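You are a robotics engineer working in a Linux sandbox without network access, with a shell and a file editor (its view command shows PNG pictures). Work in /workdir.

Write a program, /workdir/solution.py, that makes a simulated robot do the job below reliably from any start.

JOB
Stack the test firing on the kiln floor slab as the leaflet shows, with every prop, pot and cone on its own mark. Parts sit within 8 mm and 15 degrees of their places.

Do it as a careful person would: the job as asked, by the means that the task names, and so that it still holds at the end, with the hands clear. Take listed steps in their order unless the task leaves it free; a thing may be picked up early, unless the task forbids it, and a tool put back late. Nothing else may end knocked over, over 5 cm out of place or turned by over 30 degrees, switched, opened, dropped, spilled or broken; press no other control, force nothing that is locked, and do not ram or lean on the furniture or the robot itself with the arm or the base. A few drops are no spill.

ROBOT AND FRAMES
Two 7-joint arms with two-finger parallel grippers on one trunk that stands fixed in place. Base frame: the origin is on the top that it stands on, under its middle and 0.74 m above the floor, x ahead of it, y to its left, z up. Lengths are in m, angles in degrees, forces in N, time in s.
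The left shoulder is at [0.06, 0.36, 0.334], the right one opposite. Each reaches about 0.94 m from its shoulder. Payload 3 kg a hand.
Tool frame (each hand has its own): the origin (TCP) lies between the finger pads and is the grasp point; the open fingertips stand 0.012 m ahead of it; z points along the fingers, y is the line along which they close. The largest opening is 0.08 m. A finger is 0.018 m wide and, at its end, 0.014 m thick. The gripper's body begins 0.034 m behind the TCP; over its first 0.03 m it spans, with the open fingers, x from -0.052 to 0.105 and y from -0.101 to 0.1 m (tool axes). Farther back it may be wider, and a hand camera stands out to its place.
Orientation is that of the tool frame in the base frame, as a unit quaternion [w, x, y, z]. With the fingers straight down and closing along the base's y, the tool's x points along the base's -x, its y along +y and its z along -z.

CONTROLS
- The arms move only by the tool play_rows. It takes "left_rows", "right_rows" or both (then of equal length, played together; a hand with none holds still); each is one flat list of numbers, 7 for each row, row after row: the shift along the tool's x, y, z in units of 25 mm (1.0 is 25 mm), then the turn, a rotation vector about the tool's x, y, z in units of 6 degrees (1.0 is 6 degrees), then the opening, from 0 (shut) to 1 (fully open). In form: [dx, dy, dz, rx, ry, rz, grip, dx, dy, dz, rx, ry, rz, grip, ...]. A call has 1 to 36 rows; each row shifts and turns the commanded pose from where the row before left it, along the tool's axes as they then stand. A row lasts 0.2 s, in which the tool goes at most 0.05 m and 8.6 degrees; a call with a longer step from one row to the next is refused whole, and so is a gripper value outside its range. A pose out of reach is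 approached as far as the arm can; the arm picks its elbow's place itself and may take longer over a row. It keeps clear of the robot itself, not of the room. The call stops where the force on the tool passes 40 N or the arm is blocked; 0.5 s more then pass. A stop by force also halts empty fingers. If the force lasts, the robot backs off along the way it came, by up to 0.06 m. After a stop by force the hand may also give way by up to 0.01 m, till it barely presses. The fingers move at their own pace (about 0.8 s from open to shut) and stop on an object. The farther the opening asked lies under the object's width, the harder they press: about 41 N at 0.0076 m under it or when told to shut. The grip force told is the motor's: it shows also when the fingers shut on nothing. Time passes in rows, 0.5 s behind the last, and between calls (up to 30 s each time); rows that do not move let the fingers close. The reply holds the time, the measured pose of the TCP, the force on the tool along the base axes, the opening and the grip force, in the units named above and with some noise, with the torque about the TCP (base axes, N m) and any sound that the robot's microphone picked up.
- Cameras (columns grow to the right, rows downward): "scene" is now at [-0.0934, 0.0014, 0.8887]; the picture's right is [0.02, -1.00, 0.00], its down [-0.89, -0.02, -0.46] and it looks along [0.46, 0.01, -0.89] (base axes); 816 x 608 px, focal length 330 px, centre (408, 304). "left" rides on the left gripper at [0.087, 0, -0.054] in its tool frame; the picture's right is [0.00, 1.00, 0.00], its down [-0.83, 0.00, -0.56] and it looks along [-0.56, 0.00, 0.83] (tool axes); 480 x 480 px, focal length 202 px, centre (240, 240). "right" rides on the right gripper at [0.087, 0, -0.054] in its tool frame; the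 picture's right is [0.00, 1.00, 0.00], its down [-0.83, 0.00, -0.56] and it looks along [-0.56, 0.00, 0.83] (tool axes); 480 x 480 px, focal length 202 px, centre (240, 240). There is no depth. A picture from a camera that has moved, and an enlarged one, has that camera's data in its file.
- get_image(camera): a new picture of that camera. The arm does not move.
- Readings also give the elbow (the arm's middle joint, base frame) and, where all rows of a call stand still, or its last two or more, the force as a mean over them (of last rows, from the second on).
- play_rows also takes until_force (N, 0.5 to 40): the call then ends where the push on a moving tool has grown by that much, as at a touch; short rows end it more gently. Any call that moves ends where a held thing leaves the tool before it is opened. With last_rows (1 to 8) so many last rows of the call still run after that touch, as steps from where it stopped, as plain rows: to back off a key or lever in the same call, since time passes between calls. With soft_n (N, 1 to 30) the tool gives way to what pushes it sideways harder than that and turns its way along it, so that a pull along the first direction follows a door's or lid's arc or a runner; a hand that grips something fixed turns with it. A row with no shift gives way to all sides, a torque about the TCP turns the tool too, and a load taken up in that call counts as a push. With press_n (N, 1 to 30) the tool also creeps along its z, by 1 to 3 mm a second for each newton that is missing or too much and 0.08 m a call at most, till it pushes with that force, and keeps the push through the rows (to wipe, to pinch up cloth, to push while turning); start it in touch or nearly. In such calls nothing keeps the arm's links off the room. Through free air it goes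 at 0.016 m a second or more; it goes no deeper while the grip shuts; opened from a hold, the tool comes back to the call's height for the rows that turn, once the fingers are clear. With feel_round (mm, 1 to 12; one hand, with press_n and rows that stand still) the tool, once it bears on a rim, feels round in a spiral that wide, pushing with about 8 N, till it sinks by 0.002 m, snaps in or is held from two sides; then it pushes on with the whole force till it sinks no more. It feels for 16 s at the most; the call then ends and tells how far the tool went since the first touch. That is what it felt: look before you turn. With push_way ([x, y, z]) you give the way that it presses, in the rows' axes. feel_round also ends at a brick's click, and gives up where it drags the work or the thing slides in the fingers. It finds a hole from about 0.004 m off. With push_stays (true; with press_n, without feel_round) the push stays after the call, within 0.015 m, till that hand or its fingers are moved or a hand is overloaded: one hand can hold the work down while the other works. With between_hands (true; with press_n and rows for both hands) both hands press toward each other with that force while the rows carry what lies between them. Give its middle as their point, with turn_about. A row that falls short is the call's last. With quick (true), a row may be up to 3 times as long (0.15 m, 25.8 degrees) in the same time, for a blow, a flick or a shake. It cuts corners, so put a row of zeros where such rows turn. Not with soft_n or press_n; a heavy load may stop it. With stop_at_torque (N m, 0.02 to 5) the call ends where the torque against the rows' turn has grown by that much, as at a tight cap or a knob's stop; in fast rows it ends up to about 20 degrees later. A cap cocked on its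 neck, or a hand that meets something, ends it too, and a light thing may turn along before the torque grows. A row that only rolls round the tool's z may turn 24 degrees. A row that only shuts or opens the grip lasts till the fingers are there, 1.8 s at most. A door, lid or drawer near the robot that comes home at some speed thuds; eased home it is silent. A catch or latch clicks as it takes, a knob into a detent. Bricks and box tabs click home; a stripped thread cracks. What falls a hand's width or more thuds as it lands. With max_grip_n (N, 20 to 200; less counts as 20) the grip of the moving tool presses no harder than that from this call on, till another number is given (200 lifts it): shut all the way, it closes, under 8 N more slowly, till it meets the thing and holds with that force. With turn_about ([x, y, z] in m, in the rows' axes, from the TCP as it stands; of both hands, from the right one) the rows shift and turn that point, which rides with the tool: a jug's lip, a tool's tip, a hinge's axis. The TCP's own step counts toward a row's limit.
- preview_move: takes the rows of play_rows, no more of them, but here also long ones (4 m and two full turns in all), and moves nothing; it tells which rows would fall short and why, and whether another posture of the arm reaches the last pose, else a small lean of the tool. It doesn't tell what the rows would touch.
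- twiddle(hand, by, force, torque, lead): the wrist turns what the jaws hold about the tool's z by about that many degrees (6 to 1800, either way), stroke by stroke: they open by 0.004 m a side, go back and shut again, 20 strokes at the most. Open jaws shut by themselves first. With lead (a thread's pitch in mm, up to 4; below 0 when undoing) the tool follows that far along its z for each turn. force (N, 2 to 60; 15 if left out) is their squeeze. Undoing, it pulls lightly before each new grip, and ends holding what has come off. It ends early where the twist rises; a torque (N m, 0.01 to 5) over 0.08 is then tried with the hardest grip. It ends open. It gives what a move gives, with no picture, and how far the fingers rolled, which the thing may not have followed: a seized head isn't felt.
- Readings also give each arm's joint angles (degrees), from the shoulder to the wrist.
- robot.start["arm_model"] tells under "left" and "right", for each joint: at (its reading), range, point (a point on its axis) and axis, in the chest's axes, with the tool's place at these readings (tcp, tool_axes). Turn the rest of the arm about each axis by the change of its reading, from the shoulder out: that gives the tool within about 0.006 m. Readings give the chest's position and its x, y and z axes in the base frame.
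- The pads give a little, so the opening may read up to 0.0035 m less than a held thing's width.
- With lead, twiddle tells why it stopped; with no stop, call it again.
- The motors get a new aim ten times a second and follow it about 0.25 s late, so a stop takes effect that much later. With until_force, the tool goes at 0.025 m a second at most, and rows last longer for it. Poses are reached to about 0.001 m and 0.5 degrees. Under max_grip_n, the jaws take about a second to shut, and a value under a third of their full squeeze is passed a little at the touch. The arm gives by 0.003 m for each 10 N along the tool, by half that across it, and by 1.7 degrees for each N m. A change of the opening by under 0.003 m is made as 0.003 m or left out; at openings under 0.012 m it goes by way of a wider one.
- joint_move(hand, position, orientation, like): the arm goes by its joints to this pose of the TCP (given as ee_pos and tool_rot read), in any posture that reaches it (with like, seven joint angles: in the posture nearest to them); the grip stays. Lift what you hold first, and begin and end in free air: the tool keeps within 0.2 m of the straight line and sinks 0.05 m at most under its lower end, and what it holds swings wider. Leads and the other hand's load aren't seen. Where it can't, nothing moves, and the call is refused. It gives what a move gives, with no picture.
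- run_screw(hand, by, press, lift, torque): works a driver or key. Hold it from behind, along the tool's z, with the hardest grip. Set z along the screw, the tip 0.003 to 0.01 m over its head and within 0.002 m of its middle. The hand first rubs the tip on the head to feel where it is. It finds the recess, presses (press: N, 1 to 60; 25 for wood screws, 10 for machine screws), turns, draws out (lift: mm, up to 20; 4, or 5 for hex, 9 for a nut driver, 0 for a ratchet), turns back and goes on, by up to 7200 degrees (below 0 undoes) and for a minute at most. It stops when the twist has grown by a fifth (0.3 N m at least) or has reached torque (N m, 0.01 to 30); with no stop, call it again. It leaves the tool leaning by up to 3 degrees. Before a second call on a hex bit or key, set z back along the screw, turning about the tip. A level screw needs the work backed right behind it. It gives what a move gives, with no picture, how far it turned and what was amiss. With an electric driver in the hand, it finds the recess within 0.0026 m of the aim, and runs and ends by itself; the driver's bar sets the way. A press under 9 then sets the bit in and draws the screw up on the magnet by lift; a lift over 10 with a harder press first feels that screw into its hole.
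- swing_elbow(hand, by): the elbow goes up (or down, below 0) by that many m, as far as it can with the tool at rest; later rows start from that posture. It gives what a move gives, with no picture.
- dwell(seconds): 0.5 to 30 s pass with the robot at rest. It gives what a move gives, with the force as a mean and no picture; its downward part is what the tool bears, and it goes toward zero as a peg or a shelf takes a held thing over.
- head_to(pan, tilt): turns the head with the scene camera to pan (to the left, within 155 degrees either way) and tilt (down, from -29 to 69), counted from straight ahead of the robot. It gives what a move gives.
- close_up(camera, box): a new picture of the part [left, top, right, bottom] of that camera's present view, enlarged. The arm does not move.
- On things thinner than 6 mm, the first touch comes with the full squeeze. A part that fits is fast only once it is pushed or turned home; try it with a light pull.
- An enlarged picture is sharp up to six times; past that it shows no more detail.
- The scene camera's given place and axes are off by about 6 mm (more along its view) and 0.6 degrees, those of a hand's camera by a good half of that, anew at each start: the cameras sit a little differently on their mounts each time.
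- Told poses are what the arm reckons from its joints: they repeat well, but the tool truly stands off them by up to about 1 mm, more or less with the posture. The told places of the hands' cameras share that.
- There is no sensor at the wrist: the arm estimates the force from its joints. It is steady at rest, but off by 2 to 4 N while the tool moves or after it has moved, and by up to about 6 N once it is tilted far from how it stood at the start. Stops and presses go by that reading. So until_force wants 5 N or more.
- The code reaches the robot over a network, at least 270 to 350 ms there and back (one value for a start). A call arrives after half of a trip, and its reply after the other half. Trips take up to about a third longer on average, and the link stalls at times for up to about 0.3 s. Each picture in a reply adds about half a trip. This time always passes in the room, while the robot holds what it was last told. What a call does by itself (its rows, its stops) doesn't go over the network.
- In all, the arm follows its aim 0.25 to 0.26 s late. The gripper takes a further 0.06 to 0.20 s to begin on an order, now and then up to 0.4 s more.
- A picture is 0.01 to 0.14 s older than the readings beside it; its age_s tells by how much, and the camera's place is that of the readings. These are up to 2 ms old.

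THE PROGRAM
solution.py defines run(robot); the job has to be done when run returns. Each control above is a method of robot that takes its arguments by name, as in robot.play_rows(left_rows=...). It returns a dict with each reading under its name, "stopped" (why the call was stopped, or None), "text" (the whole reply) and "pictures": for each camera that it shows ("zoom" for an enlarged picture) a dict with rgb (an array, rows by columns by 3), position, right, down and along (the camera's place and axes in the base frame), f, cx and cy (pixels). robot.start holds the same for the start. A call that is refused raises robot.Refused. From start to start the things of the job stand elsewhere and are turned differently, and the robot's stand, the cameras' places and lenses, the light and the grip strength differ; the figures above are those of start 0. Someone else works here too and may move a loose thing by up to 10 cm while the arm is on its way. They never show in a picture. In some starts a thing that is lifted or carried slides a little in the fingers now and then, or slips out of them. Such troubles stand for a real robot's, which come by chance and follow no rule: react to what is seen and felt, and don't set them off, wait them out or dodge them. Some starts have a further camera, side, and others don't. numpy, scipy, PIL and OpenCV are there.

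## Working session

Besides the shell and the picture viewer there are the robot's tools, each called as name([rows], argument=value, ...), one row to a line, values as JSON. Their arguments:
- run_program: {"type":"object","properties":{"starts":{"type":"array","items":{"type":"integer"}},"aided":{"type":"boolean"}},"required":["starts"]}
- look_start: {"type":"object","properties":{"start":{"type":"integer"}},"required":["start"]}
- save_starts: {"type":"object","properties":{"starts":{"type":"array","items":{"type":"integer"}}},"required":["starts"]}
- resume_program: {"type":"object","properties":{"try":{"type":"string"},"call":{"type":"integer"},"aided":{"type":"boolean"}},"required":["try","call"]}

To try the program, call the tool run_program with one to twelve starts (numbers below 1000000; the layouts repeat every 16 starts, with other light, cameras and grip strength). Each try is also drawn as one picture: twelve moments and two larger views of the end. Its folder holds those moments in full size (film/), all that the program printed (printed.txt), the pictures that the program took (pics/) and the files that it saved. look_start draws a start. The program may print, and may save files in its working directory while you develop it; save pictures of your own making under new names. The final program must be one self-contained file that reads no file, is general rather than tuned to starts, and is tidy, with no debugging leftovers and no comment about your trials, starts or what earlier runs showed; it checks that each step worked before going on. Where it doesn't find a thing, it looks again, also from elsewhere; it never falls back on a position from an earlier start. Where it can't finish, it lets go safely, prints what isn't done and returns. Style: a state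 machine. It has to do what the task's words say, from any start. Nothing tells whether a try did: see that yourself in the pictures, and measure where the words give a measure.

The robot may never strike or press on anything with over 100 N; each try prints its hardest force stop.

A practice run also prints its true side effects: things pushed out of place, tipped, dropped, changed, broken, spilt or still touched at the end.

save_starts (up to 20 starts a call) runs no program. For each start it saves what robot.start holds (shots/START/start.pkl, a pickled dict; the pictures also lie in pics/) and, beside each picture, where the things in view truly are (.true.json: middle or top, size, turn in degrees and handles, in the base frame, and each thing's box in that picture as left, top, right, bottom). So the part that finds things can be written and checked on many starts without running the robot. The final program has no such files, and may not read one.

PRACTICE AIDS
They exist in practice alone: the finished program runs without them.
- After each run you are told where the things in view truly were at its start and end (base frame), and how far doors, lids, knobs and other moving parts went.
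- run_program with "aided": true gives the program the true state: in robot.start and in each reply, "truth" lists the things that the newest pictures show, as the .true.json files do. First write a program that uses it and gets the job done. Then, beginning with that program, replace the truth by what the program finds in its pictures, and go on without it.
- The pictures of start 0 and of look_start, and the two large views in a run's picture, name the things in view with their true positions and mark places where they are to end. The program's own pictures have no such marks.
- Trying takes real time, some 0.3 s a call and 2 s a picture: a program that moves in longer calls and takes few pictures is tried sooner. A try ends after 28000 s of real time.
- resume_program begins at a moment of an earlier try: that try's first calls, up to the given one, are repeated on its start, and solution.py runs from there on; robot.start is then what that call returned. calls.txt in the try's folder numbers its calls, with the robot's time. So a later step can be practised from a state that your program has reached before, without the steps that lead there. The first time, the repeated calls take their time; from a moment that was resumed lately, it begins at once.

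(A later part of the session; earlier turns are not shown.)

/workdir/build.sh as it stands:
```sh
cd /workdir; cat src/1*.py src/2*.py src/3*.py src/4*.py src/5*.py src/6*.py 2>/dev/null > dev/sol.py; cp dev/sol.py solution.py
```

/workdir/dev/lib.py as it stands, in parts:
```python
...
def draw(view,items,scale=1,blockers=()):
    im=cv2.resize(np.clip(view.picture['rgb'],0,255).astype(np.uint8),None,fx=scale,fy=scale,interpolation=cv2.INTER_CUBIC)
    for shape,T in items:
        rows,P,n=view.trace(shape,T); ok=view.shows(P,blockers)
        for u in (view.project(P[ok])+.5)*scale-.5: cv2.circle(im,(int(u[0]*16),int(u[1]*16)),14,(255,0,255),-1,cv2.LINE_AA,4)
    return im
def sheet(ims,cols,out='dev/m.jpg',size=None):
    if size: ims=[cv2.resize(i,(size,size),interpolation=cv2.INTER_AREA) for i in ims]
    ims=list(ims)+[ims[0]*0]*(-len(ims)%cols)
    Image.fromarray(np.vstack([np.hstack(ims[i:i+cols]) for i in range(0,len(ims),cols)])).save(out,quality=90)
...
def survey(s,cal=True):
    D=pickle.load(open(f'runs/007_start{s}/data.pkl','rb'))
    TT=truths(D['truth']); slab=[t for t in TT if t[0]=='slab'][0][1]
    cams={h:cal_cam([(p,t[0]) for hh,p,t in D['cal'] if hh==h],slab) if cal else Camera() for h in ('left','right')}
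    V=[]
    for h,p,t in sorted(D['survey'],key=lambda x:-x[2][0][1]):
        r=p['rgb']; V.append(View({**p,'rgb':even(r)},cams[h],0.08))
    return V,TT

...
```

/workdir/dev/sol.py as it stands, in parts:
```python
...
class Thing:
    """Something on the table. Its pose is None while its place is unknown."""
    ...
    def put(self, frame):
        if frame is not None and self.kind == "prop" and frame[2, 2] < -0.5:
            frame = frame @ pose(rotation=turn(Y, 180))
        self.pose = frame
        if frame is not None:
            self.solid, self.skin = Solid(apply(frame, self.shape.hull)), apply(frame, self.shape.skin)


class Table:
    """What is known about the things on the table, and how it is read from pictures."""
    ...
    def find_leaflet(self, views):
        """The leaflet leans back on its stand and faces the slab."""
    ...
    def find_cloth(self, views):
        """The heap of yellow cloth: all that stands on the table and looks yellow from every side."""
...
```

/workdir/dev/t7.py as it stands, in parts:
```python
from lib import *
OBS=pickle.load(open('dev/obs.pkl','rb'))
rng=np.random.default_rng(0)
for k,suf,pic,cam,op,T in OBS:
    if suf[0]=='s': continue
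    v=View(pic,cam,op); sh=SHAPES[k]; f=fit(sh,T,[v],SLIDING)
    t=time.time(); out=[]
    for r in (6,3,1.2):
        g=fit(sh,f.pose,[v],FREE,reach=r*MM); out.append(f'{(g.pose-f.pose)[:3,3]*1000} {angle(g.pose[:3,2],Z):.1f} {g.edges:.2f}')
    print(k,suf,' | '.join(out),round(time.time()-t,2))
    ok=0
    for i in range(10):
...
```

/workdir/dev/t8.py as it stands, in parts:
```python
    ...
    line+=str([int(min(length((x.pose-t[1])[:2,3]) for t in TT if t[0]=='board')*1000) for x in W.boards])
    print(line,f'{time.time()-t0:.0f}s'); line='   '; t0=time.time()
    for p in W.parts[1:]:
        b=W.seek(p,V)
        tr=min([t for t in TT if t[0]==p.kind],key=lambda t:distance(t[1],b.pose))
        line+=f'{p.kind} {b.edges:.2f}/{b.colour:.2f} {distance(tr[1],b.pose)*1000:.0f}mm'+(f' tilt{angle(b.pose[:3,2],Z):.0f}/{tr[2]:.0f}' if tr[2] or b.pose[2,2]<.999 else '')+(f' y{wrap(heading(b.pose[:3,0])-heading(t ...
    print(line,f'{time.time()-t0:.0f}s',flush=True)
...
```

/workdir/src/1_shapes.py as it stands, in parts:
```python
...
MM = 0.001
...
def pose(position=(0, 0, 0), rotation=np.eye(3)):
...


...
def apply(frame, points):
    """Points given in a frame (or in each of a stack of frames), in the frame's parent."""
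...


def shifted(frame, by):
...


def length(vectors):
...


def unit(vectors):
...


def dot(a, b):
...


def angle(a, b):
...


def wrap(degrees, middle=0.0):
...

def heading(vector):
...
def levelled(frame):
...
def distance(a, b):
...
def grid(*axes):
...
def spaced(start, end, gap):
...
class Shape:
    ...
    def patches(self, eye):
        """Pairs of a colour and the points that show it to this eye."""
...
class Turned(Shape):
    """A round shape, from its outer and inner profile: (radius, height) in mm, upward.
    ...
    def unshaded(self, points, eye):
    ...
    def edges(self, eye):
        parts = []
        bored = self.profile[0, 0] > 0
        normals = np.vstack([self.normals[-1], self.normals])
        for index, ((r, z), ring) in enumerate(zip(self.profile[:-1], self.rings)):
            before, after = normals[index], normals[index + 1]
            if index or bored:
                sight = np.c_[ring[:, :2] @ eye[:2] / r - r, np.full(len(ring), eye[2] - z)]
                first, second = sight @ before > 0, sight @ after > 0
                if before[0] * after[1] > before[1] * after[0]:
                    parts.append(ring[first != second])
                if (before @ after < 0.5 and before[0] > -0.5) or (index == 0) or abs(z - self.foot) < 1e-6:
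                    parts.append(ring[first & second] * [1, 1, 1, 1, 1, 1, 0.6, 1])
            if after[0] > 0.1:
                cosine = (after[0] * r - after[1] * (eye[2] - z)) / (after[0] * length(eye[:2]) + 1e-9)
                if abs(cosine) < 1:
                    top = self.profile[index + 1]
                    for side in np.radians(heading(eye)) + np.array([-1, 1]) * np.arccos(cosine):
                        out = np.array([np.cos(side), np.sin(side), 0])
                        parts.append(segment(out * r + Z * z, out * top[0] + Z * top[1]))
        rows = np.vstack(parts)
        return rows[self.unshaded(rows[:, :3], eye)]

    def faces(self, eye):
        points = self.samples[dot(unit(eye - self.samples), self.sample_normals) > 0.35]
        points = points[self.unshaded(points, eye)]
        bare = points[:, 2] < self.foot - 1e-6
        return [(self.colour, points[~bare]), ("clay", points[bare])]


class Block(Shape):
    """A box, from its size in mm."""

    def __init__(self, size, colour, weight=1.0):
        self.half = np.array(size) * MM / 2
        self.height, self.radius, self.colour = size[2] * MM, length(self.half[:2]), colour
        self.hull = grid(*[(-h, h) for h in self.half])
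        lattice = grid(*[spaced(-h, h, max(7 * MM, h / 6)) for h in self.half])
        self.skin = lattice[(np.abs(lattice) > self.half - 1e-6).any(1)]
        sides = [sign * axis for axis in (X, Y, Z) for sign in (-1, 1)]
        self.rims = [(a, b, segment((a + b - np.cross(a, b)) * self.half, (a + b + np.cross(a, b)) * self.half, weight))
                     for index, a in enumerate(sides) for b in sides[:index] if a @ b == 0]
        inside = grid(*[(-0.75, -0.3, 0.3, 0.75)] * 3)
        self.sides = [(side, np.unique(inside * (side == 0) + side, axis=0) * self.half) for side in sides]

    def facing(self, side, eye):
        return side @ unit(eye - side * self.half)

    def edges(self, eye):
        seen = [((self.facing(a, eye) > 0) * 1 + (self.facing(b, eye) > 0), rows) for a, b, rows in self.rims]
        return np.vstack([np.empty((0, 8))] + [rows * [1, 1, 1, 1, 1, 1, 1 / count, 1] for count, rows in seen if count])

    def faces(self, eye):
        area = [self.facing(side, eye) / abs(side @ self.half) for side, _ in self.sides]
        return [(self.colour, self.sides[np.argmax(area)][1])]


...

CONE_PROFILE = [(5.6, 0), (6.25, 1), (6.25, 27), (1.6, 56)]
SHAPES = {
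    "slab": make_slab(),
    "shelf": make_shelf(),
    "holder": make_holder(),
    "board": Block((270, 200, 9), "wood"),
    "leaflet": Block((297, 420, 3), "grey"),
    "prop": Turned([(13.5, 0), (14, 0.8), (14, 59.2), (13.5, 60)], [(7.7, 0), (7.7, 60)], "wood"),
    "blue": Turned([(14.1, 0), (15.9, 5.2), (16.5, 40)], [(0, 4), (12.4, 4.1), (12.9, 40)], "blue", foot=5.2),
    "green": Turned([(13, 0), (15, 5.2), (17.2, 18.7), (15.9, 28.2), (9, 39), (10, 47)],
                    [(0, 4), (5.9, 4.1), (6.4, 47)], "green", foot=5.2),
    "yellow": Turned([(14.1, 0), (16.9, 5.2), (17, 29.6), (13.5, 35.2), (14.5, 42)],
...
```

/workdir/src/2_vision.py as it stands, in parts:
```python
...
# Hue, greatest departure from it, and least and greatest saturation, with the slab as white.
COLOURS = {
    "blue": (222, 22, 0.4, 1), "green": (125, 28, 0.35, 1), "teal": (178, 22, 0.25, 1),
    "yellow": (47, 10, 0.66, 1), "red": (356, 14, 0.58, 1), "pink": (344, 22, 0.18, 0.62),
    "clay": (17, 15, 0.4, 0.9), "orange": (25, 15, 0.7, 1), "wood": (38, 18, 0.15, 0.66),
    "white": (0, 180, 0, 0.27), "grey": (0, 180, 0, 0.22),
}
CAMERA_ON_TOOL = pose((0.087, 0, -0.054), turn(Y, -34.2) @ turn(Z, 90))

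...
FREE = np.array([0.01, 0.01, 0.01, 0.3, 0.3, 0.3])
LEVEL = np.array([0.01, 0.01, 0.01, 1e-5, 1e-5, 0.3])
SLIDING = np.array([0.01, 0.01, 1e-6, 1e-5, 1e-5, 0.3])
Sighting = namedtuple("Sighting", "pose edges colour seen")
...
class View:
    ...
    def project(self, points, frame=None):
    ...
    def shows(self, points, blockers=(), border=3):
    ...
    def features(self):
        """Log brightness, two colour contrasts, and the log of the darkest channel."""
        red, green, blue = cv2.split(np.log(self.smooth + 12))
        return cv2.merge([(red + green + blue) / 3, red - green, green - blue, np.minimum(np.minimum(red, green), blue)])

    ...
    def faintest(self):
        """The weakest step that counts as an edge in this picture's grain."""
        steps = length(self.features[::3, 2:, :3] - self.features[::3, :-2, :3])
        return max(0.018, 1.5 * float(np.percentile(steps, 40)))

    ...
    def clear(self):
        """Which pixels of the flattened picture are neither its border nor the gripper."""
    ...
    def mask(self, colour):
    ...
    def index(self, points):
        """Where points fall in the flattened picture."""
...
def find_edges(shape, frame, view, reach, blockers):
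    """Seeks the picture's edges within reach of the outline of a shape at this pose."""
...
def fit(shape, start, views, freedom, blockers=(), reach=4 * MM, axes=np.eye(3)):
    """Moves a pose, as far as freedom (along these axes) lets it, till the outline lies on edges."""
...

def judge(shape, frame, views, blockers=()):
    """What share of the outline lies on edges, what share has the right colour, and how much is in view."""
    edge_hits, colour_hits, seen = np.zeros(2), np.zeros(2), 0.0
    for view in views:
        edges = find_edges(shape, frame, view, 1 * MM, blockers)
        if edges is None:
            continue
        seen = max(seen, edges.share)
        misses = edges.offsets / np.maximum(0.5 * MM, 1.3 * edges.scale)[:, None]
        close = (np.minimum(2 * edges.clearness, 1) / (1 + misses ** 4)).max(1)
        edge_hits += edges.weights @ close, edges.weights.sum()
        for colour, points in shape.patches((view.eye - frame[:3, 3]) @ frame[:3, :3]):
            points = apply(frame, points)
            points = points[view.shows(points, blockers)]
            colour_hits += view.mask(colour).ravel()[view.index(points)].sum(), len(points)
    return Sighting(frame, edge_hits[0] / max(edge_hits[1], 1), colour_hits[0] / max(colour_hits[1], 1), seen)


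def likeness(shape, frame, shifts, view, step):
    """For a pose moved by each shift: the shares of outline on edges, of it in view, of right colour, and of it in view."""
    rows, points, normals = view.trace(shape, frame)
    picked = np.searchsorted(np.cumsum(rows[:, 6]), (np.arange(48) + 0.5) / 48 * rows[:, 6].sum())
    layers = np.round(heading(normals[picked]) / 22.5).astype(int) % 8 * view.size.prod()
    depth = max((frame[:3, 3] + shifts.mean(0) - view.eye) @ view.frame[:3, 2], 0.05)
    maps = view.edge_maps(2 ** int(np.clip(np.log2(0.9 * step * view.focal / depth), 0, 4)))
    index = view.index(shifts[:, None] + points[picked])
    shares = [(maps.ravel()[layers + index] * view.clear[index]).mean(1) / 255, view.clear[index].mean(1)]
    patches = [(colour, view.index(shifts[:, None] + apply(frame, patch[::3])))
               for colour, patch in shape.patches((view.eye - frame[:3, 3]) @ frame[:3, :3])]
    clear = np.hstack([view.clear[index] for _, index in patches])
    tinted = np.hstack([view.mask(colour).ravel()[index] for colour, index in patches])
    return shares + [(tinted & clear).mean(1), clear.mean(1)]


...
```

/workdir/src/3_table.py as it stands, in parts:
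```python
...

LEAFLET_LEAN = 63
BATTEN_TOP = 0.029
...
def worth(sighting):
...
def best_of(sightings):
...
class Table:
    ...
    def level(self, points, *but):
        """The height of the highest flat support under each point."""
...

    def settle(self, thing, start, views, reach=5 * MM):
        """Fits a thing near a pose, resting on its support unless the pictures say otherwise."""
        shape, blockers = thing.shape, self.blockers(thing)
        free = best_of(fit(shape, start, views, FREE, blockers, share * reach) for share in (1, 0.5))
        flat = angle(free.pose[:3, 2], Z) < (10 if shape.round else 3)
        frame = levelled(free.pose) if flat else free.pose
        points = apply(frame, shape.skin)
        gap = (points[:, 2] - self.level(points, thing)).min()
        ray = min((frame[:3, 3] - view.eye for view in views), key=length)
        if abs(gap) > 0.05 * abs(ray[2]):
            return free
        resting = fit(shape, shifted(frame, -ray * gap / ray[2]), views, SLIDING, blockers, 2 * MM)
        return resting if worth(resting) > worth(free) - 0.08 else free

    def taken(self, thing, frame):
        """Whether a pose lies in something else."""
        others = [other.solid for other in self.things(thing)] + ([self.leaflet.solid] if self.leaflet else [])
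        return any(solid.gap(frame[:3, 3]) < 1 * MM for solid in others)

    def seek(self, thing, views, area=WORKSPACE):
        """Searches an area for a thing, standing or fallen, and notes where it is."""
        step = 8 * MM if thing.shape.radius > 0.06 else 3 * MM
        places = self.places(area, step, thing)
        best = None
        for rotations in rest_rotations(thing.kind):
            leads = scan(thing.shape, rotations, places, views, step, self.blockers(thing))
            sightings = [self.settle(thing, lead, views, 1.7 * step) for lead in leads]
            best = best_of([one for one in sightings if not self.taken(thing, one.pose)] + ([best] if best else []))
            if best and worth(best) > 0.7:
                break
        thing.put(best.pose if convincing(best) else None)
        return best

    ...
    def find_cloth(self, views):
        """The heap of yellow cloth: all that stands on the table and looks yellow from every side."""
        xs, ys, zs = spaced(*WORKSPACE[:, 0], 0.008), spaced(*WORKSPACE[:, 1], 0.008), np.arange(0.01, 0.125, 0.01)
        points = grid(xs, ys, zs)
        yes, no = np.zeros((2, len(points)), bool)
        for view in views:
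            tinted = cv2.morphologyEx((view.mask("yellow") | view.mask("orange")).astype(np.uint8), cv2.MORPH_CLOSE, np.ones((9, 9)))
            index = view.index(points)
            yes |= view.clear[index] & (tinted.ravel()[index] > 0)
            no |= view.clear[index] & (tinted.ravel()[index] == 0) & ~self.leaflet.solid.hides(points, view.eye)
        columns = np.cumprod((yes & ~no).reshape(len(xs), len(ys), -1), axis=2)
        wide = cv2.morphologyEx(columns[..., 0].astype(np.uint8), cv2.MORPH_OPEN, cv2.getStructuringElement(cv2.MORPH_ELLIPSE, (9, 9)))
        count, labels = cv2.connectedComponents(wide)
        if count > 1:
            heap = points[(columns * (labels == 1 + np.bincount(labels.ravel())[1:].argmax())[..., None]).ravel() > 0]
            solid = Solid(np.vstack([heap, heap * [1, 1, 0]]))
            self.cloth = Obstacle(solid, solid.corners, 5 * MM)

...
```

```bash
cd /workdir && cat > dev/t9.py <<'EOF'
from lib import *
from collections import defaultdict
R=defaultdict(list)
for s in (0,1,4,5,6,7,9,10,13,14):
    V,TT=survey(s)
    D=pickle.load(open(f'runs/007_start{s}/data.pkl','rb'))
    c=([t['centre'] for t in D['truth'] if 'shirt' in t['name']]+[[.26,.48,.033]])[0]
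    for v in V:
        hsv=cv2.cvtColor(v.smooth+1,cv2.COLOR_RGB2HSV).reshape(-1,3)
        def add(k,P,m):
            P=P[v.shows(P)]
            if len(P)>6:
                x=hsv[v.index(P)].copy(); x[:,0]=wrap(x[:,0],m); R[k].append(np.percentile(x,[20,50,80],axis=0))
        add('shirt',grid(spaced(-.04,.04,.004),spaced(-.04,.04,.004),[0])+c,40)
        for k,T,tilt in TT:
            if tilt or k=='leaflet': continue
            sh=SHAPES[k]
            if k=='board': T=T.copy(); T[2,3]=.0045; add('table',apply(T,grid([.15],spaced(-.1,.1,.004),[0])),40)
            else: T=fit(sh,T,[v],SLIDING).pose
            for col,P in sh.patches((v.eye-T[:3,3])@T[:3,:3]): add(k+':'+col,apply(T,P),COLOURS[col][0])
for k,a in sorted(R.items()):
    a=np.array(a); print(f'{k:14s} n{len(a):3d} h {a[:,0,0].min():.0f} [{a[:,1,0].min():.0f} {np.median(a[:,1,0]):.0f} {a[:,1,0].max():.0f}] {a[:,2,0].max():.0f}  s {a[:,0,1].min():.2f} [{a[:,1,1].min():.2f} {np.median(a[:,1,1]):.2f} {a[:,1,1].max():.2f}] {a[:,2,1].max():.2f}  v [{a[:,1,2].min():.0f} {a[:,1,2].max():.0f}]')
EOF
python3 dev/t9.py
```

```text
blue:blue      n 23 h 222 [223 223 224] 226  s 0.50 [0.57 0.61 0.62] 0.65  v [87 186]
blue:clay      n 12 h -139 [-138 -134 -125] -123  s 0.60 [0.66 0.69 0.80] 0.86  v [17 116]
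board:wood     n 57 h -133 [36 38 54] 71  s 0.00 [0.15 0.24 0.27] 0.31  v [160 243]
green:clay     n  1 h 118 [125 125 125] 127  s 0.39 [0.46 0.46 0.46] 0.53  v [5 5]
green:green    n 17 h 114 [116 123 126] 128  s 0.41 [0.44 0.46 0.48] 0.50  v [74 154]
holder:grey    n 20 h 5 [26 32 37] 49  s 0.03 [0.04 0.06 0.08] 0.13  v [123 175]
holder:pink    n 20 h 333 [335 340 342] 344  s 0.23 [0.25 0.31 0.32] 0.33  v [182 242]
holder:teal    n 19 h 185 [185 187 188] 189  s 0.33 [0.40 0.47 0.50] 0.53  v [148 211]
pink:pink      n 29 h 342 [345 348 354] 361  s 0.23 [0.31 0.36 0.38] 0.39  v [106 229]
prop:wood      n 73 h 34 [35 38 54] 63  s 0.16 [0.19 0.30 0.44] 0.50  v [92 249]
red:clay       n  9 h -7 [-5 -3 -1] -1  s 0.60 [0.65 0.69 0.85] 0.88  v [30 88]
red:red        n 17 h 356 [356 357 359] 363  s 0.61 [0.63 0.65 0.67] 0.69  v [120 215]
shelf:grey     n 29 h -175 [-151 -104 47] 162  s 0.00 [0.00 0.01 0.11] 0.38  v [180 271]
shirt          n 20 h 19 [36 40 42] 43  s 0.55 [0.60 0.61 0.64] 0.67  v [97 213]
slab:grey      n 20 h -169 [-154 -86 111] 147  s 0.00 [0.00 0.01 0.05] 0.07  v [182 269]
table          n 60 h 30 [31 33 35] 38  s 0.07 [0.28 0.35 0.40] 0.41  v [86 184]
teal:teal      n 28 h 167 [174 181 183] 186  s 0.20 [0.39 0.44 0.49] 0.52  v [98 185]
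white:white    n 21 h 26 [30 37 51] 154  s 0.01 [0.06 0.10 0.12] 0.16  v [153 232]
yellow:clay    n  2 h 33 [37 38 40] 42  s 0.81 [0.93 0.93 0.93] 0.95  v [51 60]
yellow:yellow  n 14 h 44 [47 48 50] 50  s 0.69 [0.72 0.74 0.81] 0.83  v [181 248]
```

```bash
cd /workdir && python3 - <<'EOF'
s=open('/workdir/src/2_vision.py').read()
a=s.index('COLOURS = {'); b=s.index('CAMERA_ON_TOOL =')
s=s[:a]+'''COLOURS = {
    "blue": (223, 20, 0.4, 1), "green": (123, 28, 0.3, 1), "teal": (181, 22, 0.22, 1),
    "yellow": (47, 10, 0.64, 1), "red": (357, 12, 0.54, 1), "pink": (346, 22, 0.18, 0.54),
    "clay": (17, 15, 0.4, 0.9), "wood": (40, 22, 0.12, 0.6), "cloth": (30, 18, 0.51, 1),
    "white": (0, 180, 0, 0.22), "grey": (0, 180, 0, 0.2),
}
'''+s[b:]
open('/workdir/src/2_vision.py','w').write(s)
s=open('/workdir/src/3_table.py').read()
s=s.replace('(view.mask("yellow") | view.mask("orange"))','view.mask("cloth")')
open('/workdir/src/3_table.py','w').write(s)
EOF
sh build.sh; (python3 dev/t8.py dev/m.jpg 0 1 4 5 6 > /tmp/a.txt 2>&1 &  python3 dev/t8.py dev/m2.jpg 7 9 10 13 14 > /tmp/b.txt 2>&1; wait); cat /tmp/a.txt /tmp/b.txt
```

```text
0 slab 0.81 leaf 0.69 lean 62.6 low -0.003 0.74 cloth [0.48 0.44 0.  ] [0.64 0.65 0.12] b1 [0.58 0.46] b2 [0.59 0.22][3, 1] 24s
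   holder 0.73/0.94 0mm y-0; blue 0.81/0.46 1mm; green 0.71/0.96 2mm; red 0.73/0.78 1mm; yellow 0.81/0.86 2mm; teal 0.80/0.82 1mm; pink 0.65/0.92 1mm; white 0.74/0.94 2mm; prop 0.76/1.00 557mm tilt90/0; prop 0.70/1.00 770mm tilt90/0; prop 0.65/0.90 137mm tilt90/0;  49s
1 slab 0.88 leaf 0.74 lean 59.1 low 0.003 0.90 cloth [0.17 0.4  0.  ] [0.37 0.57 0.12] b1 [0.76 0.35] b2 [0.81 0.31][0, 1] 25s
   holder 0.72/0.94 1mm y-0; blue 0.79/0.85 2mm; green 0.81/1.00 1mm; red 0.70/0.79 1mm; yellow 0.76/0.87 1mm; teal 0.88/0.84 1mm; pink 0.94/1.00 1mm; white 0.92/1.00 1mm; prop 0.80/1.00 1mm; prop 0.74/1.00 1mm; prop 0.74/1.00 313mm tilt94/0;  31s
4 slab 0.97 leaf 0.78 lean 61.0 low -0.000 0.80 cloth [0.17 0.4  0.  ] [0.37 0.58 0.12] b1 [0.81 0.35] b2 [0.76 0.33][0, 0] 23s
   holder 0.79/0.94 1mm y0; blue 0.91/0.68 3mm; green 0.84/1.00 2mm tilt86/85; red 0.80/1.00 2mm tilt78/81; yellow 0.70/0.86 1mm; teal 0.83/0.96 1mm; pink 0.95/0.93 3mm; white 0.93/1.00 2mm; prop 0.87/0.91 3mm; prop 0.82/1.00 3mm; prop 0.80/1.00 2mm;  27s
5 slab 0.96 leaf 0.71 lean 59.9 low 0.003 0.80 cloth [0.17 0.4  0.  ] [0.37 0.58 0.12] b1 [0.8  0.41] b2 [0.78 0.36][2, 1] 22s
   holder 0.85/0.94 2mm y-0; blue 0.90/0.81 3mm; green 0.81/0.87 2mm; red 0.88/0.69 3mm; yellow 0.92/1.00 3mm tilt92/93; teal 0.88/0.96 3mm; pink 0.91/0.99 2mm; white 0.92/1.00 2mm; prop 0.80/1.00 2mm; prop 0.79/1.00 1mm; prop 0.75/1.00 2mm;  23s
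6 slab 0.91 leaf 0.75 lean 61.3 low -0.000 0.83 cloth [0.17 0.4  0.  ] [0.36 0.57 0.12] b1 [0.73 0.4 ] b2 [0.53 0.28][0, 2] 27s
   holder 0.88/0.94 4mm y1; blue 0.83/0.67 3mm; green 0.87/1.00 1mm; red 0.91/0.60 3mm; yellow 0.82/0.90 2mm; teal 0.87/0.93 5mm; pink 0.87/0.98 4mm; white 0.98/1.00 3mm; prop 0.81/1.00 1mm; prop 0.74/1.00 1mm; prop 0.84/1.00 2mm tilt90/90;  35s
7 slab 0.77 leaf 0.74 lean 61.0 low 0.002 0.84 cloth [0.17 0.4  0.  ] [0.37 0.57 0.12] b1 [0.67 0.33] b2 [0.7  0.32][1, 0] 21s
   holder 0.76/0.94 1mm y-1; blue 0.75/0.61 1mm; green 0.81/1.00 1mm; red 0.63/1.00 2mm tilt81/82; yellow 0.73/1.00 1mm tilt93/94; teal 0.62/0.75 1mm; pink 0.78/0.96 1mm; white 0.87/1.00 1mm; prop 0.72/1.00 3mm; prop 0.69/1.00 3mm; prop 0.62/1.00 3mm;  38s
9 slab 0.95 leaf 0.79 lean 60.6 low 0.003 0.89 cloth [0.17 0.4  0.  ] [0.37 0.57 0.12] b1 [0.65 0.28] b2 [0.74 0.29][1, 0] 20s
   holder 0.89/0.94 2mm tilt17/16 y1; blue 0.84/0.59 1mm; green 0.90/1.00 2mm tilt85/84; red 0.86/0.65 5mm; yellow 0.67/0.98 2mm tilt93/94; teal 0.67/0.76 1mm; pink 0.86/0.94 1mm; white 0.95/1.00 1mm; prop 0.74/1.00 3mm; prop 0.70/1.00 3mm; prop 0.68/1.00 3mm;  31s
10 slab 0.91 leaf 0.77 lean 59.8 low 0.004 0.87 cloth [0.13 0.44 0.  ] [0.31 0.63 0.12] b1 [0.77 0.32] b2 [0.67 0.34][0, 0] 26s
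   holder 0.82/0.94 2mm y0; blue 0.57/0.57 0mm; green 0.61/0.97 2mm; red 0.68/0.70 2mm; yellow 0.68/0.95 2mm; teal 0.76/0.80 2mm; pink 0.77/0.89 2mm; white 0.74/1.00 2mm; prop 0.78/1.00 1mm; prop 0.74/1.00 2mm; prop 0.82/0.85 203mm tilt99/0;  43s
13 slab 0.61 leaf 0.62 lean 60.1 low 0.001 0.71 cloth [0.18 0.4  0.  ] [0.37 0.57 0.12] b1 [0.62 0.31] b2 [0.74 0.31][0, 3] 25s
   holder 0.78/0.93 4mm tilt5/0 y-0; blue 0.59/0.81 1mm; green 0.92/1.00 4mm tilt98/97; red 0.50/0.78 3mm tilt87/0; yellow 0.83/0.89 4mm; teal 0.69/0.77 4mm; pink 0.93/0.98 5mm; white 0.96/1.00 4mm; prop 0.76/1.00 1mm; prop 0.71/1.00 6mm; prop 0.67/1.00 1mm;  40s
14 slab 0.59 leaf 0.72 lean 60.6 low 0.009 0.84 cloth [0.18 0.4  0.  ] [0.37 0.57 0.12] b1 [0.61 0.32] b2 [0.76 0.29][2, 2] 26s
   holder 0.81/0.94 3mm tilt5/0 y0; blue 0.81/0.60 3mm; green 0.80/0.99 4mm; red 0.71/0.66 2mm; yellow 0.87/0.97 4mm; teal 0.68/0.66 2mm; pink 0.93/0.96 4mm; white 0.94/1.00 3mm; prop 0.75/1.00 6mm; prop 0.70/1.00 2mm; prop 0.59/0.99 411mm tilt90/0;  37s
```

```bash
cd /workdir && python3 - <<'EOF'
s=open('/workdir/src/1_shapes.py').read()
a=s.index("    def faces(self, eye):\n        points = self.samples"); b=s.index("class Block")
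s=s[:a]+'''    def faces(self, eye):
        shown = (dot(unit(eye - self.samples), self.sample_normals) > 0.35) & self.unshaded(self.samples, eye)
        bare = (self.samples[:, 2] < self.foot - 1e-6) & (self.sample_normals[:, 2] < 0.5)
        return [(self.colour, self.samples[shown & ~bare]), ("clay", self.samples[shown & bare])]


'''+s[b:]
s=s.replace('"green", foot=5.2)','"green", foot=5.2)').replace("lean=11","lean=9")
open('/workdir/src/1_shapes.py','w').write(s)

s=open('/workdir/src/2_vision.py').read()
a=s.index("def judge("); b=s.index("def likeness(")
s=s[:a]+'''def judge(shape, frame, views, blockers=()):
    """How well the outline lies on edges all round, what share has the right colour, and how much is in view."""
    hits, tries, colour_hits, seen = np.zeros(8), np.zeros(8), np.zeros(2), 0.0
    for view in views:
        edges = find_edges(shape, frame, view, 1 * MM, blockers)
        if edges is None:
            continue
        seen = max(seen, edges.share)
        misses = edges.offsets / np.maximum(0.5 * MM, 1.3 * edges.scale)[:, None]
        close = (np.minimum(2 * edges.clearness, 1) / (1 + misses ** 4)).max(1)
        sectors = (heading(edges.pixels - view.project(frame[:3, 3])) // 45).astype(int) % 8
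        hits += np.bincount(sectors, edges.weights * close, 8)
        tries += np.bincount(sectors, edges.weights, 8)
        for colour, points in shape.patches((view.eye - frame[:3, 3]) @ frame[:3, :3]):
            points = apply(frame, points)
            points = points[view.shows(points, blockers)]
            colour_hits += view.mask(colour).ravel()[view.index(points)].sum(), len(points)
    mean = hits.sum() / max(tries.sum(), 1)
    weakest = ((hits + np.roll(hits, 1) + 2 * mean) / (tries + np.roll(tries, 1) + 2)).min()
    return Sighting(frame, 0.6 * mean + 0.4 * weakest, colour_hits[0] / max(colour_hits[1], 1), seen)


'''+s[b:]
s=s.replace("LEVEL = np.array([0.01, 0.01, 0.01, 1e-5, 1e-5, 0.3])","TIPPING = np.array([0.01, 0.01, 0.001, 0.3, 0.3, 0.3])")
open('/workdir/src/2_vision.py','w').write(s)

s=open('/workdir/src/3_table.py').read()
a=s.index("    def settle("); b=s.index("    def taken(")
s=s[:a]+'''    def settle(self, thing, start, view, reach):
        """Fits a thing near a pose, resting on its support unless the picture says otherwise."""
        shape, blockers = thing.shape, self.blockers(thing)
        free = best_of(fit(shape, start, [view], TIPPING, blockers, share * reach) for share in (1, 0.5))
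        for frame in [levelled(free.pose)] * int(angle(free.pose[:3, 2], Z) < 12) + [free.pose]:
            points = apply(frame, shape.skin)
            gap = (points[:, 2] - self.level(points, thing)).min()
            ray = frame[:3, 3] - view.eye
            if abs(gap) < 0.012:
                resting = fit(shape, shifted(frame, -ray * gap / min(ray[2], -0.02)), [view], SLIDING, blockers, 2 * MM)
                if worth(resting) > worth(free) - 0.08:
                    return resting
        return free

    def examine(self, thing, start, views, reach=5 * MM):
        """Fits a thing in each of the two nearest views that show it; both must bear it out."""
        skin, blockers = apply(start, thing.shape.skin), self.blockers(thing)
        showing = [view for view in views if view.shows(skin, blockers).mean() > 0.4]
        showing.sort(key=lambda view: length(view.eye - start[:3, 3]) / view.focal)
        sightings = [self.settle(thing, start, view, reach) for view in showing[:2]]
        if not any(one.seen for one in sightings):
            return Sighting(start, 0.0, 0.0, 0.0)
        edges, colour = np.average([one[1:3] for one in sightings], 0, [one.seen ** 2 for one in sightings])
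        return best_of(sightings)._replace(edges=edges, colour=colour)

'''+s[b:]
s=s.replace("self.settle(thing, lead, views, 1.7 * step)","self.examine(thing, lead, views, 1.7 * step)").replace("LEAFLET_LEAN = 63","LEAFLET_LEAN = 61")
s=s.replace("            best = best_of([one for","            DBG.append((thing.kind,len(rotations),[o for o in sightings if not self.taken(thing, o.pose)]))\n            best = best_of([one for").replace("if best and worth(best) > 0.7:","if best and worth(best) > 0.7 and 0:")
s=s.replace("LEAFLET_LEAN = 61","LEAFLET_LEAN = 61\nDBG=[]")
open('/workdir/src/3_table.py','w').write(s)
s=open('dev/t8.py').read()
s=s.replace("        b=W.seek(p,V)\n","        DBG.clear(); b=W.seek(p,V)\n        wrong=[worth(o) for _,_,L in DBG for o in L if not any(distance(t[1],o.pose)<.009 and abs(angle(o.pose[:3,2],Z)-t[2])<25 and (p.kind=='prop' or angle(o.pose[:3,2*p.shape.round],b.pose[:3,2*p.shape.round])<25) for t in TT if t[0]==p.kind)]\n")
s=s.replace("{b.edges:.2f}/{b.colour:.2f} ","{worth(b):.2f}>{max(wrong,default=0):.2f} ").replace("    print(line,f'{time.time()-t0:.0f}s'); line='   '","    line=line[:13]")
open('dev/t8.py','w').write(s)
EOF
sh build.sh; (python3 dev/t8.py dev/m.jpg 0 1 4 5 6 > /tmp/a.txt 2>&1 &  python3 dev/t8.py dev/m2.jpg 7 9 10 13 14 > /tmp/b.txt 2>&1; wait); cat /tmp/a.txt /tmp/b.txt
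```

```text
Still running in the background as job /tmp/bash_jobs.1000/4fbcb358f3e7 (pid 2457).
```

```bash
cat /tmp/a.txt /tmp/b.txt; top -bn1 | head -12
```

```text
0 slab 0.97 lholder 0.94>0.77 1mm y0; blue 0.88>0.36 1mm; green 0.92>0.39 2mm; red 0.85>0.53 2mm; yellow 0.84>0.39 2mm; teal 0.95>0.22 1mm tilt5/0; pink 0.99>0.25 1mm; white 0.91>0.81 1mm; prop 0.79>0.62 2mm; prop 0.62>0.62 137mm tilt85/0; prop 0.61>0.61 167mm tilt94/0;  102s
1 slab 0.96 lholder 0.93>0.93 2mm tilt179/0 y-0; blue 0.91>0.37 2mm; green 0.85>0.26 1mm; red 0.83>0.47 1mm; yellow 0.84>0.34 1mm; teal 0.91>0.11 2mm; pink 0.98>0.29 2mm; white 0.95>0.76 1mm; prop 0.81>0.63 0mm; prop 0.75>0.63 2mm; prop 0.71>0.63 2mm;  98s
4 slab 0.96 lholder 0.87>0.77 1mm y0; blue 0.90>0.40 1mm; green 0.94>0.32 2mm tilt85/85; red 0.71>0.32 2mm tilt78/81; yellow 0.79>0.28 2mm; teal 0.95>0.11 2mm tilt3/0; pink 0.95>0.43 2mm; white 0.91>0.70 2mm; prop 0.83>0.60 2mm; prop 0.80>0.60 1mm; prop 0.78>0.60 1mm;  99s
5 slab 0.96 lholder 0.96>0.96 3mm tilt178/0 y0; blue 0.94>0.38 2mm; green 0.88>0.31 2mm; red 0.84>0.48 2mm; yellow 0.94>0.38 3mm tilt91/93; teal 0.96>0.23 3mm; pink 0.98>0.48 2mm; white 0.91>0.68 2mm; prop 0.86>0.54 3mm; prop 0.83>0.54 2mm; prop 0.76>0.54 2mm;  103s
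6 slab 0.96 lholder 0.94>0.92 2mm y0; blue 0.97>0.42 1mm; green 0.94>0.30 1mm; red 0.90>0.48 2mm; yellow 0.92>0.44 2mm; teal 0.96>0.13 2mm; pink 1.00>0.49 4mm; white 0.98>0.68 3mm; prop 0.83>0.62 2mm tilt90/90; prop 0.81>0.62 1mm; prop 0.79>0.62 2mm;  102s
7 slab 0.96 lholder 0.94>0.94 1mm tilt179/0 y-1; blue 0.89>0.43 0mm; green 0.89>0.39 1mm; red 0.82>0.41 2mm tilt81/82; yellow 0.90>0.50 2mm tilt93/94; teal 0.94>0.17 1mm; pink 0.99>0.51 0mm; white 0.82>0.76 0mm; prop 0.72>0.48 3mm; prop 0.72>0.48 2mm; prop 0.61>0.48 2mm;  75s
9 slab 0.97 lholder 0.91>0.86 2mm tilt16/16 y-0; blue 0.88>0.30 1mm; green 0.92>0.34 2mm tilt85/84; red 0.81>0.43 2mm; yellow 0.93>0.39 2mm tilt92/94; teal 0.93>0.50 1mm; pink 0.96>0.60 1mm; white 0.90>0.65 1mm; prop 0.79>0.59 2mm; prop 0.74>0.59 2mm; prop 0.73>0.59 3mm;  71s
10 slab 0.98 holder 0.98>0.98 2mm tilt179/0 y0; blue 0.90>0.36 1mm; green 0.89>0.32 2mm; red 0.82>0.41 2mm; yellow 0.90>0.30 2mm; teal 0.96>0.28 2mm; pink 1.00>0.30 2mm; white 0.94>0.74 0mm; prop 0.80>0.50 1mm; prop 0.78>0.50 2mm; prop 0.77>0.50 1mm;  129s
13 slab 0.95 holder 0.86>0.86 3mm tilt179/0 y-0; blue 0.88>0.38 4mm; green 0.93>0.35 4mm tilt97/97; red 0.87>0.47 1mm; yellow 0.85>0.33 3mm; teal 0.94>0.11 4mm tilt3/0; pink 0.97>0.49 4mm; white 0.94>0.66 4mm; prop 0.84>0.67 1mm; prop 0.78>0.67 1mm; prop 0.78>0.67 4mm;  133s
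14 slab 0.95 holder 0.96>0.96 2mm tilt179/0 y1; blue 0.87>0.29 1mm; green 0.89>0.34 3mm; red 0.80>0.40 2mm; yellow 0.89>0.33 3mm; teal 0.91>0.22 4mm; pink 0.98>0.51 3mm; white 0.89>0.72 2mm; prop 0.82>0.55 1mm; prop 0.76>0.55 2mm; prop 0.73>0.55 2mm;  97s
top - 10:36:59 up  1:17,  0 users,  load average: 1.56, 2.14, 1.70
Tasks: 80 total, 1 running, 79 sleep, 0 d-sleep, 0 stopped, 0 zombie
%Cpu(s):  0.0 us,  0.0 sy,  0.0 ni,100.0 id,  0.0 wa,  0.0 hi,  0.0 si,  0.0 st 
MiB Mem :   3984.7 total,   3447.1 free,    334.0 used,    425.3 buff/cache     
MiB Swap:      0.0 total,      0.0 free,      0.0 used.   3650.8 avail Mem 

  PID USER      PR  NI    VIRT    RES    SHR S  %CPU  %MEM     TIME+ COMMAND
    1 root      10 -10   65052  12888   9968 S   0.0   0.3   0:13.14 process_a+
    2 root      20   0       0      0      0 S   0.0   0.0   0:00.00 kthreadd
    3 root      20   0       0      0      0 S   0.0   0.0   0:00.00 pool_work+
    4 root       0 -20       0      0      0 I   0.0   0.0   0:00.00 kworker/R+
    5 root       0 -20       0      0      0 I   0.0   0.0   0:00.00 kworker/R+
```

```bash
cd /workdir && sed -i 's/before @ after < 0.5 and/before @ after < 0.6 and/' src/1_shapes.py && sh build.sh && cat >> dev/lib.py <<'EOF'
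def table(s):
    V,TT=survey(s); f=f'dev/table{s}.pkl'
    if os.path.exists(f):
        W=pickle.load(open(f,'rb'))
        for t in [W.slab,*W.parts,*W.boards]: t.shape=SHAPES[t.kind]
        return V,TT,W
    W=Table(); W.seek(W.slab,V); W.find_leaflet(V); W.find_cloth(V)
    for k,T,_ in TT:
        if k=='shelf': W.shelf.put(T)
        if k=='board': T=T.copy(); T[2,3]=.0045; W.boards.append(Thing('board',T))
    pickle.dump(W,open(f,'wb')); return V,TT,W
def crop(v,sh,T,n=60):
    im=draw(v,[(sh,T)],2); u=np.clip(v.project(T[:3,3]),n,v.size-n).astype(int)*2
    return im[u[1]-2*n:u[1]+2*n,u[0]-2*n:u[0]+2*n]
EOF
cat > dev/t9.py <<'EOF'
from lib import *
ims=[]
for s in map(int,sys.argv[2:]):
    V,TT,W=table(s)
    for p in (W.parts[8],W.parts[9]):
        DBG.clear(); t=time.time(); W.seek(p,V); print(time.time()-t)
        for _,_,L in DBG:
            L=sorted(L,key=worth)[::-1][:4]
            for o in L+[L[-1]]*(4-len(L)):
                v=min([v for v in V if v.shows(o.pose[None,:3,3])[0]] or V,key=lambda v:length(v.eye-o.pose[:3,3]))
                im=crop(v,p.shape,o.pose).copy(); cv2.putText(im,f'{s} {o.edges:.2f} {o.colour:.2f} {o.seen:.1f}',(2,16),0,.6,(0,255,0),2); ims.append(im)
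sheet(ims,8,out=sys.argv[1])
EOF
python3 dev/t9.py dev/m.jpg 0 7 13
```

```text
5.075305223464966
5.588168144226074
3.089766502380371
6.2968902587890625
4.684502363204956
5.926788806915283
```

View /workdir/dev/m.jpg

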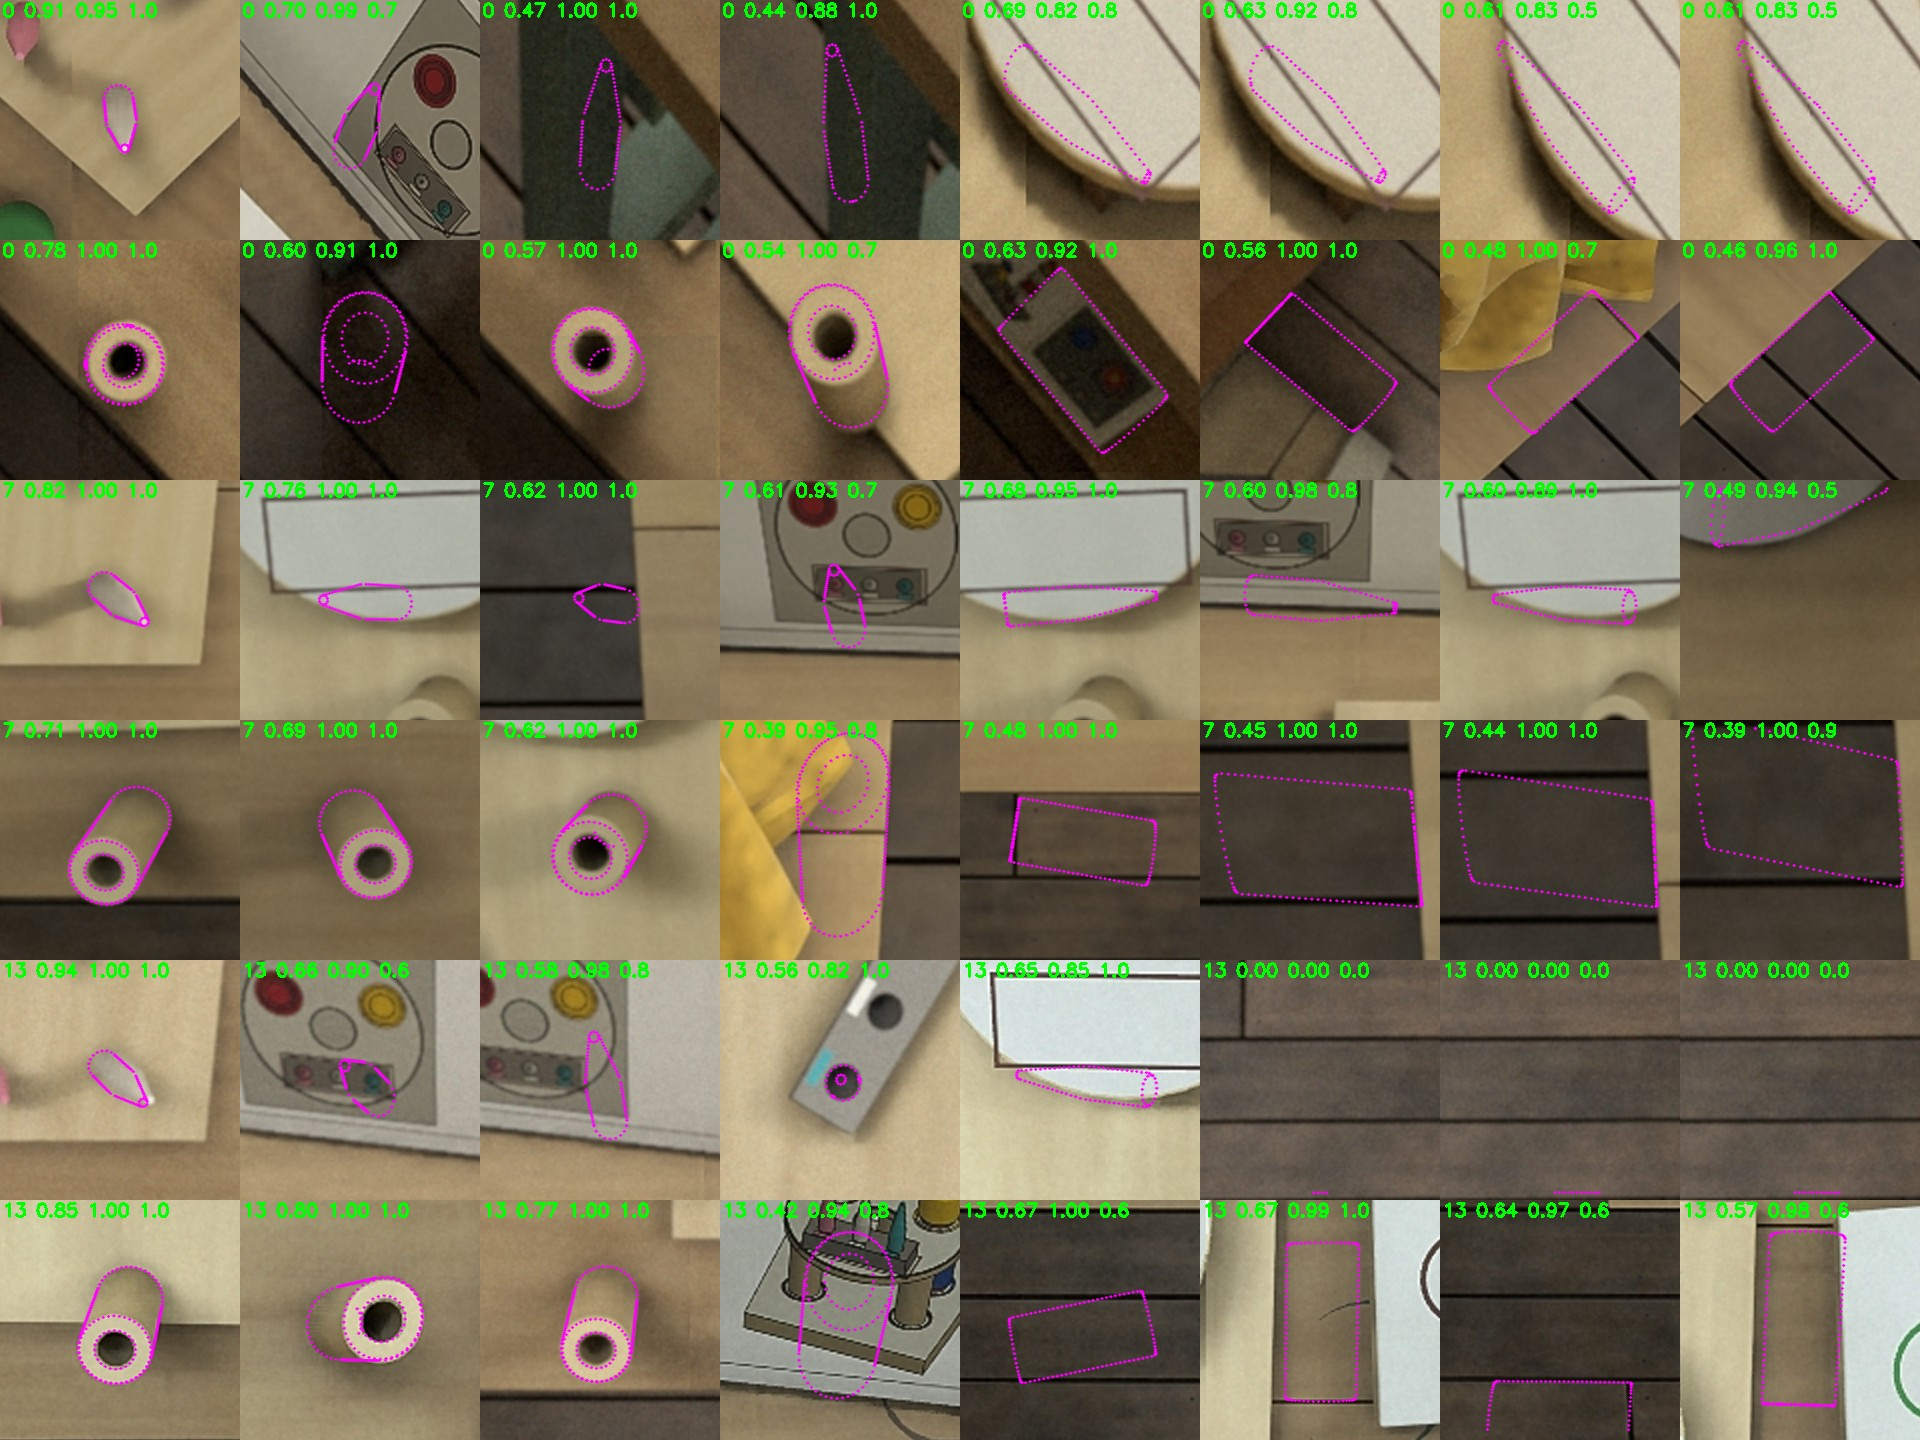

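```bash
cd /workdir && python3 - <<'EOF'
s=open('/workdir/src/1_shapes.py').read()
s=s.replace('''    "prop": Turned([(13.5, 0), (14, 0.8), (14, 59.2), (13.5, 60)], [(7.7, 0), (7.7, 60)], "wood"),
''','''    "prop": make_prop(),
''')
s=s.replace('''CONE_PROFILE = [''','''def make_prop():
    """A prop has the table's colour, so its end faces count for more than its sides."""
    prop = Turned([(13.9, 0.2), (13.9, 60)], [(7.3, 0.2), (7.3, 60)], "wood")
    for ring in prop.rings[2:4]:
        ring[:, 6] = 3
    return prop


CONE_PROFILE = ['''.replace("0.2)","0)"))
open('/workdir/src/1_shapes.py','w').write(s)
s=open('/workdir/src/2_vision.py').read()
s=s.replace("np.log(self.smooth + 12)","np.log(self.smooth + 40)").replace("return max(0.018, 1.5","return max(0.014, 1.5")
open('/workdir/src/2_vision.py','w').write(s)
EOF
sh build.sh; cat > dev/t9.py <<'EOF'
from lib import *
for s in map(int,sys.argv[1:]):
    V,TT,W=table(s); line=f'{s} '
    for p in (W.parts[8],W.parts[9]):
        DBG.clear(); W.seek(p,V)
        for _,_,L in DBG:
            ok=lambda o:any(distance(t[1],o.pose)<.009 and abs(angle(o.pose[:3,2],Z)-t[2])<25 for t in TT if t[0]==p.kind)
            line+=f'{p.kind} {np.array([worth(o) for o in L if ok(o)])} > {max([worth(o) for o in L if not ok(o)],default=0):.2f} | '
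    print(line)
EOF
(python3 dev/t9.py 0 1 4 5 6 > /tmp/a.txt 2>&1 &  python3 dev/t9.py 7 9 10 13 14 > /tmp/b.txt 2>&1; wait); cat /tmp/a.txt /tmp/b.txt; python3 dev/t7.py | grep -v ok
```

```text
0 white [0.93] > 0.70 | white [] > 0.64 | prop [0.81 0.65 0.58] > 0.29 | prop [] > 0.59 | 
1 white [0.95] > 0.76 | white [] > 0.67 | prop [0.81 0.79 0.86] > 0.26 | prop [] > 0.57 | 
4 white [0.91] > 0.58 | white [] > 0.70 | prop [0.82 0.82 0.87] > 0.38 | prop [] > 0.58 | 
5 white [0.91] > 0.58 | white [] > 0.67 | prop [0.88 0.84 0.92] > 0.31 | prop [] > 0.47 | 
6 white [0.98] > 0.61 | white [] > 0.68 | prop [0.85 0.89] > 0.30 | prop [0.83] > 0.58 | 
7 white [0.81] > 0.77 | white [] > 0.68 | prop [0.78 0.76 0.67] > 0.40 | prop [] > 0.56 | 
9 white [0.9] > 0.65 | white [] > 0.65 | prop [0.82 0.81 0.86] > 0.38 | prop [] > 0.63 | 
10 white [0.94] > 0.75 | white [] > 0.72 | prop [0.84 0.82 0.86] > 0.50 | prop [] > 0.58 | 
13 white [0.94] > 0.69 | white [] > 0.64 | prop [0.87 0.89 0.8 ] > 0.26 | prop [] > 0.69 | 
14 white [0.89] > 0.61 | white [] > 0.67 | prop [0.85 0.8  0.88] > 0.35 | prop [] > 0.60 | 
blue a2 [-0.2  -0.01  0.37] 0.4 0.99 | [-0.19 -0.01  0.36] 0.4 0.99 | [-0.2  -0.01  0.37] 0.4 0.99 0.02
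blue c2 [-0.02 -0.    0.02] 0.1 0.97 | [-0.03  0.    0.03] 0.1 0.97 | [-0.04 -0.    0.03] 0.1 0.97 0.02
green a2 [-0.26 -0.01  0.36] 0.1 0.94 | [-0.28 -0.01  0.39] 0.1 0.94 | [-0.29 -0.01  0.39] 0.1 0.95 0.02
green c2 [-0.23 -0.    0.18] 0.2 0.96 | [-0.24  0.    0.18] 0.3 0.96 | [-0.23 -0.    0.18] 0.3 0.96 0.02
prop a2 [ 1.11  0.03 -1.07] 0.5 0.93 | [ 1.16  0.03 -1.18] 0.5 0.93 | [ 1.16  0.03 -1.17] 0.5 0.93 0.02
prop c2 [ 0.84 -0.02 -0.32] 0.7 0.93 | [ 0.99 -0.02 -0.39] 0.4 0.92 | [ 0.83 -0.02 -0.32] 0.7 0.93 0.02
yellow a2 [-0.7  -0.01  1.12] 0.4 1.00 | [-0.69 -0.    1.12] 0.4 1.00 | [-0.7  -0.    1.12] 0.4 1.00 0.02
yellow c2 [-0.1  -0.    0.07] 0.1 0.97 | [-0.09 -0.    0.08] 0.1 0.97 | [-0.09 -0.    0.07] 0.1 0.97 0.02
red a2 [ 0.5   0.02 -0.54] 0.8 0.98 | [ 0.49  0.02 -0.54] 0.8 0.97 | [ 0.49  0.02 -0.53] 0.8 0.97 0.02
red c2 [ 0.94  0.02 -0.52] 0.6 0.97 | [ 0.93  0.02 -0.51] 0.6 0.97 | [ 0.94  0.02 -0.52] 0.6 0.97 0.03
```

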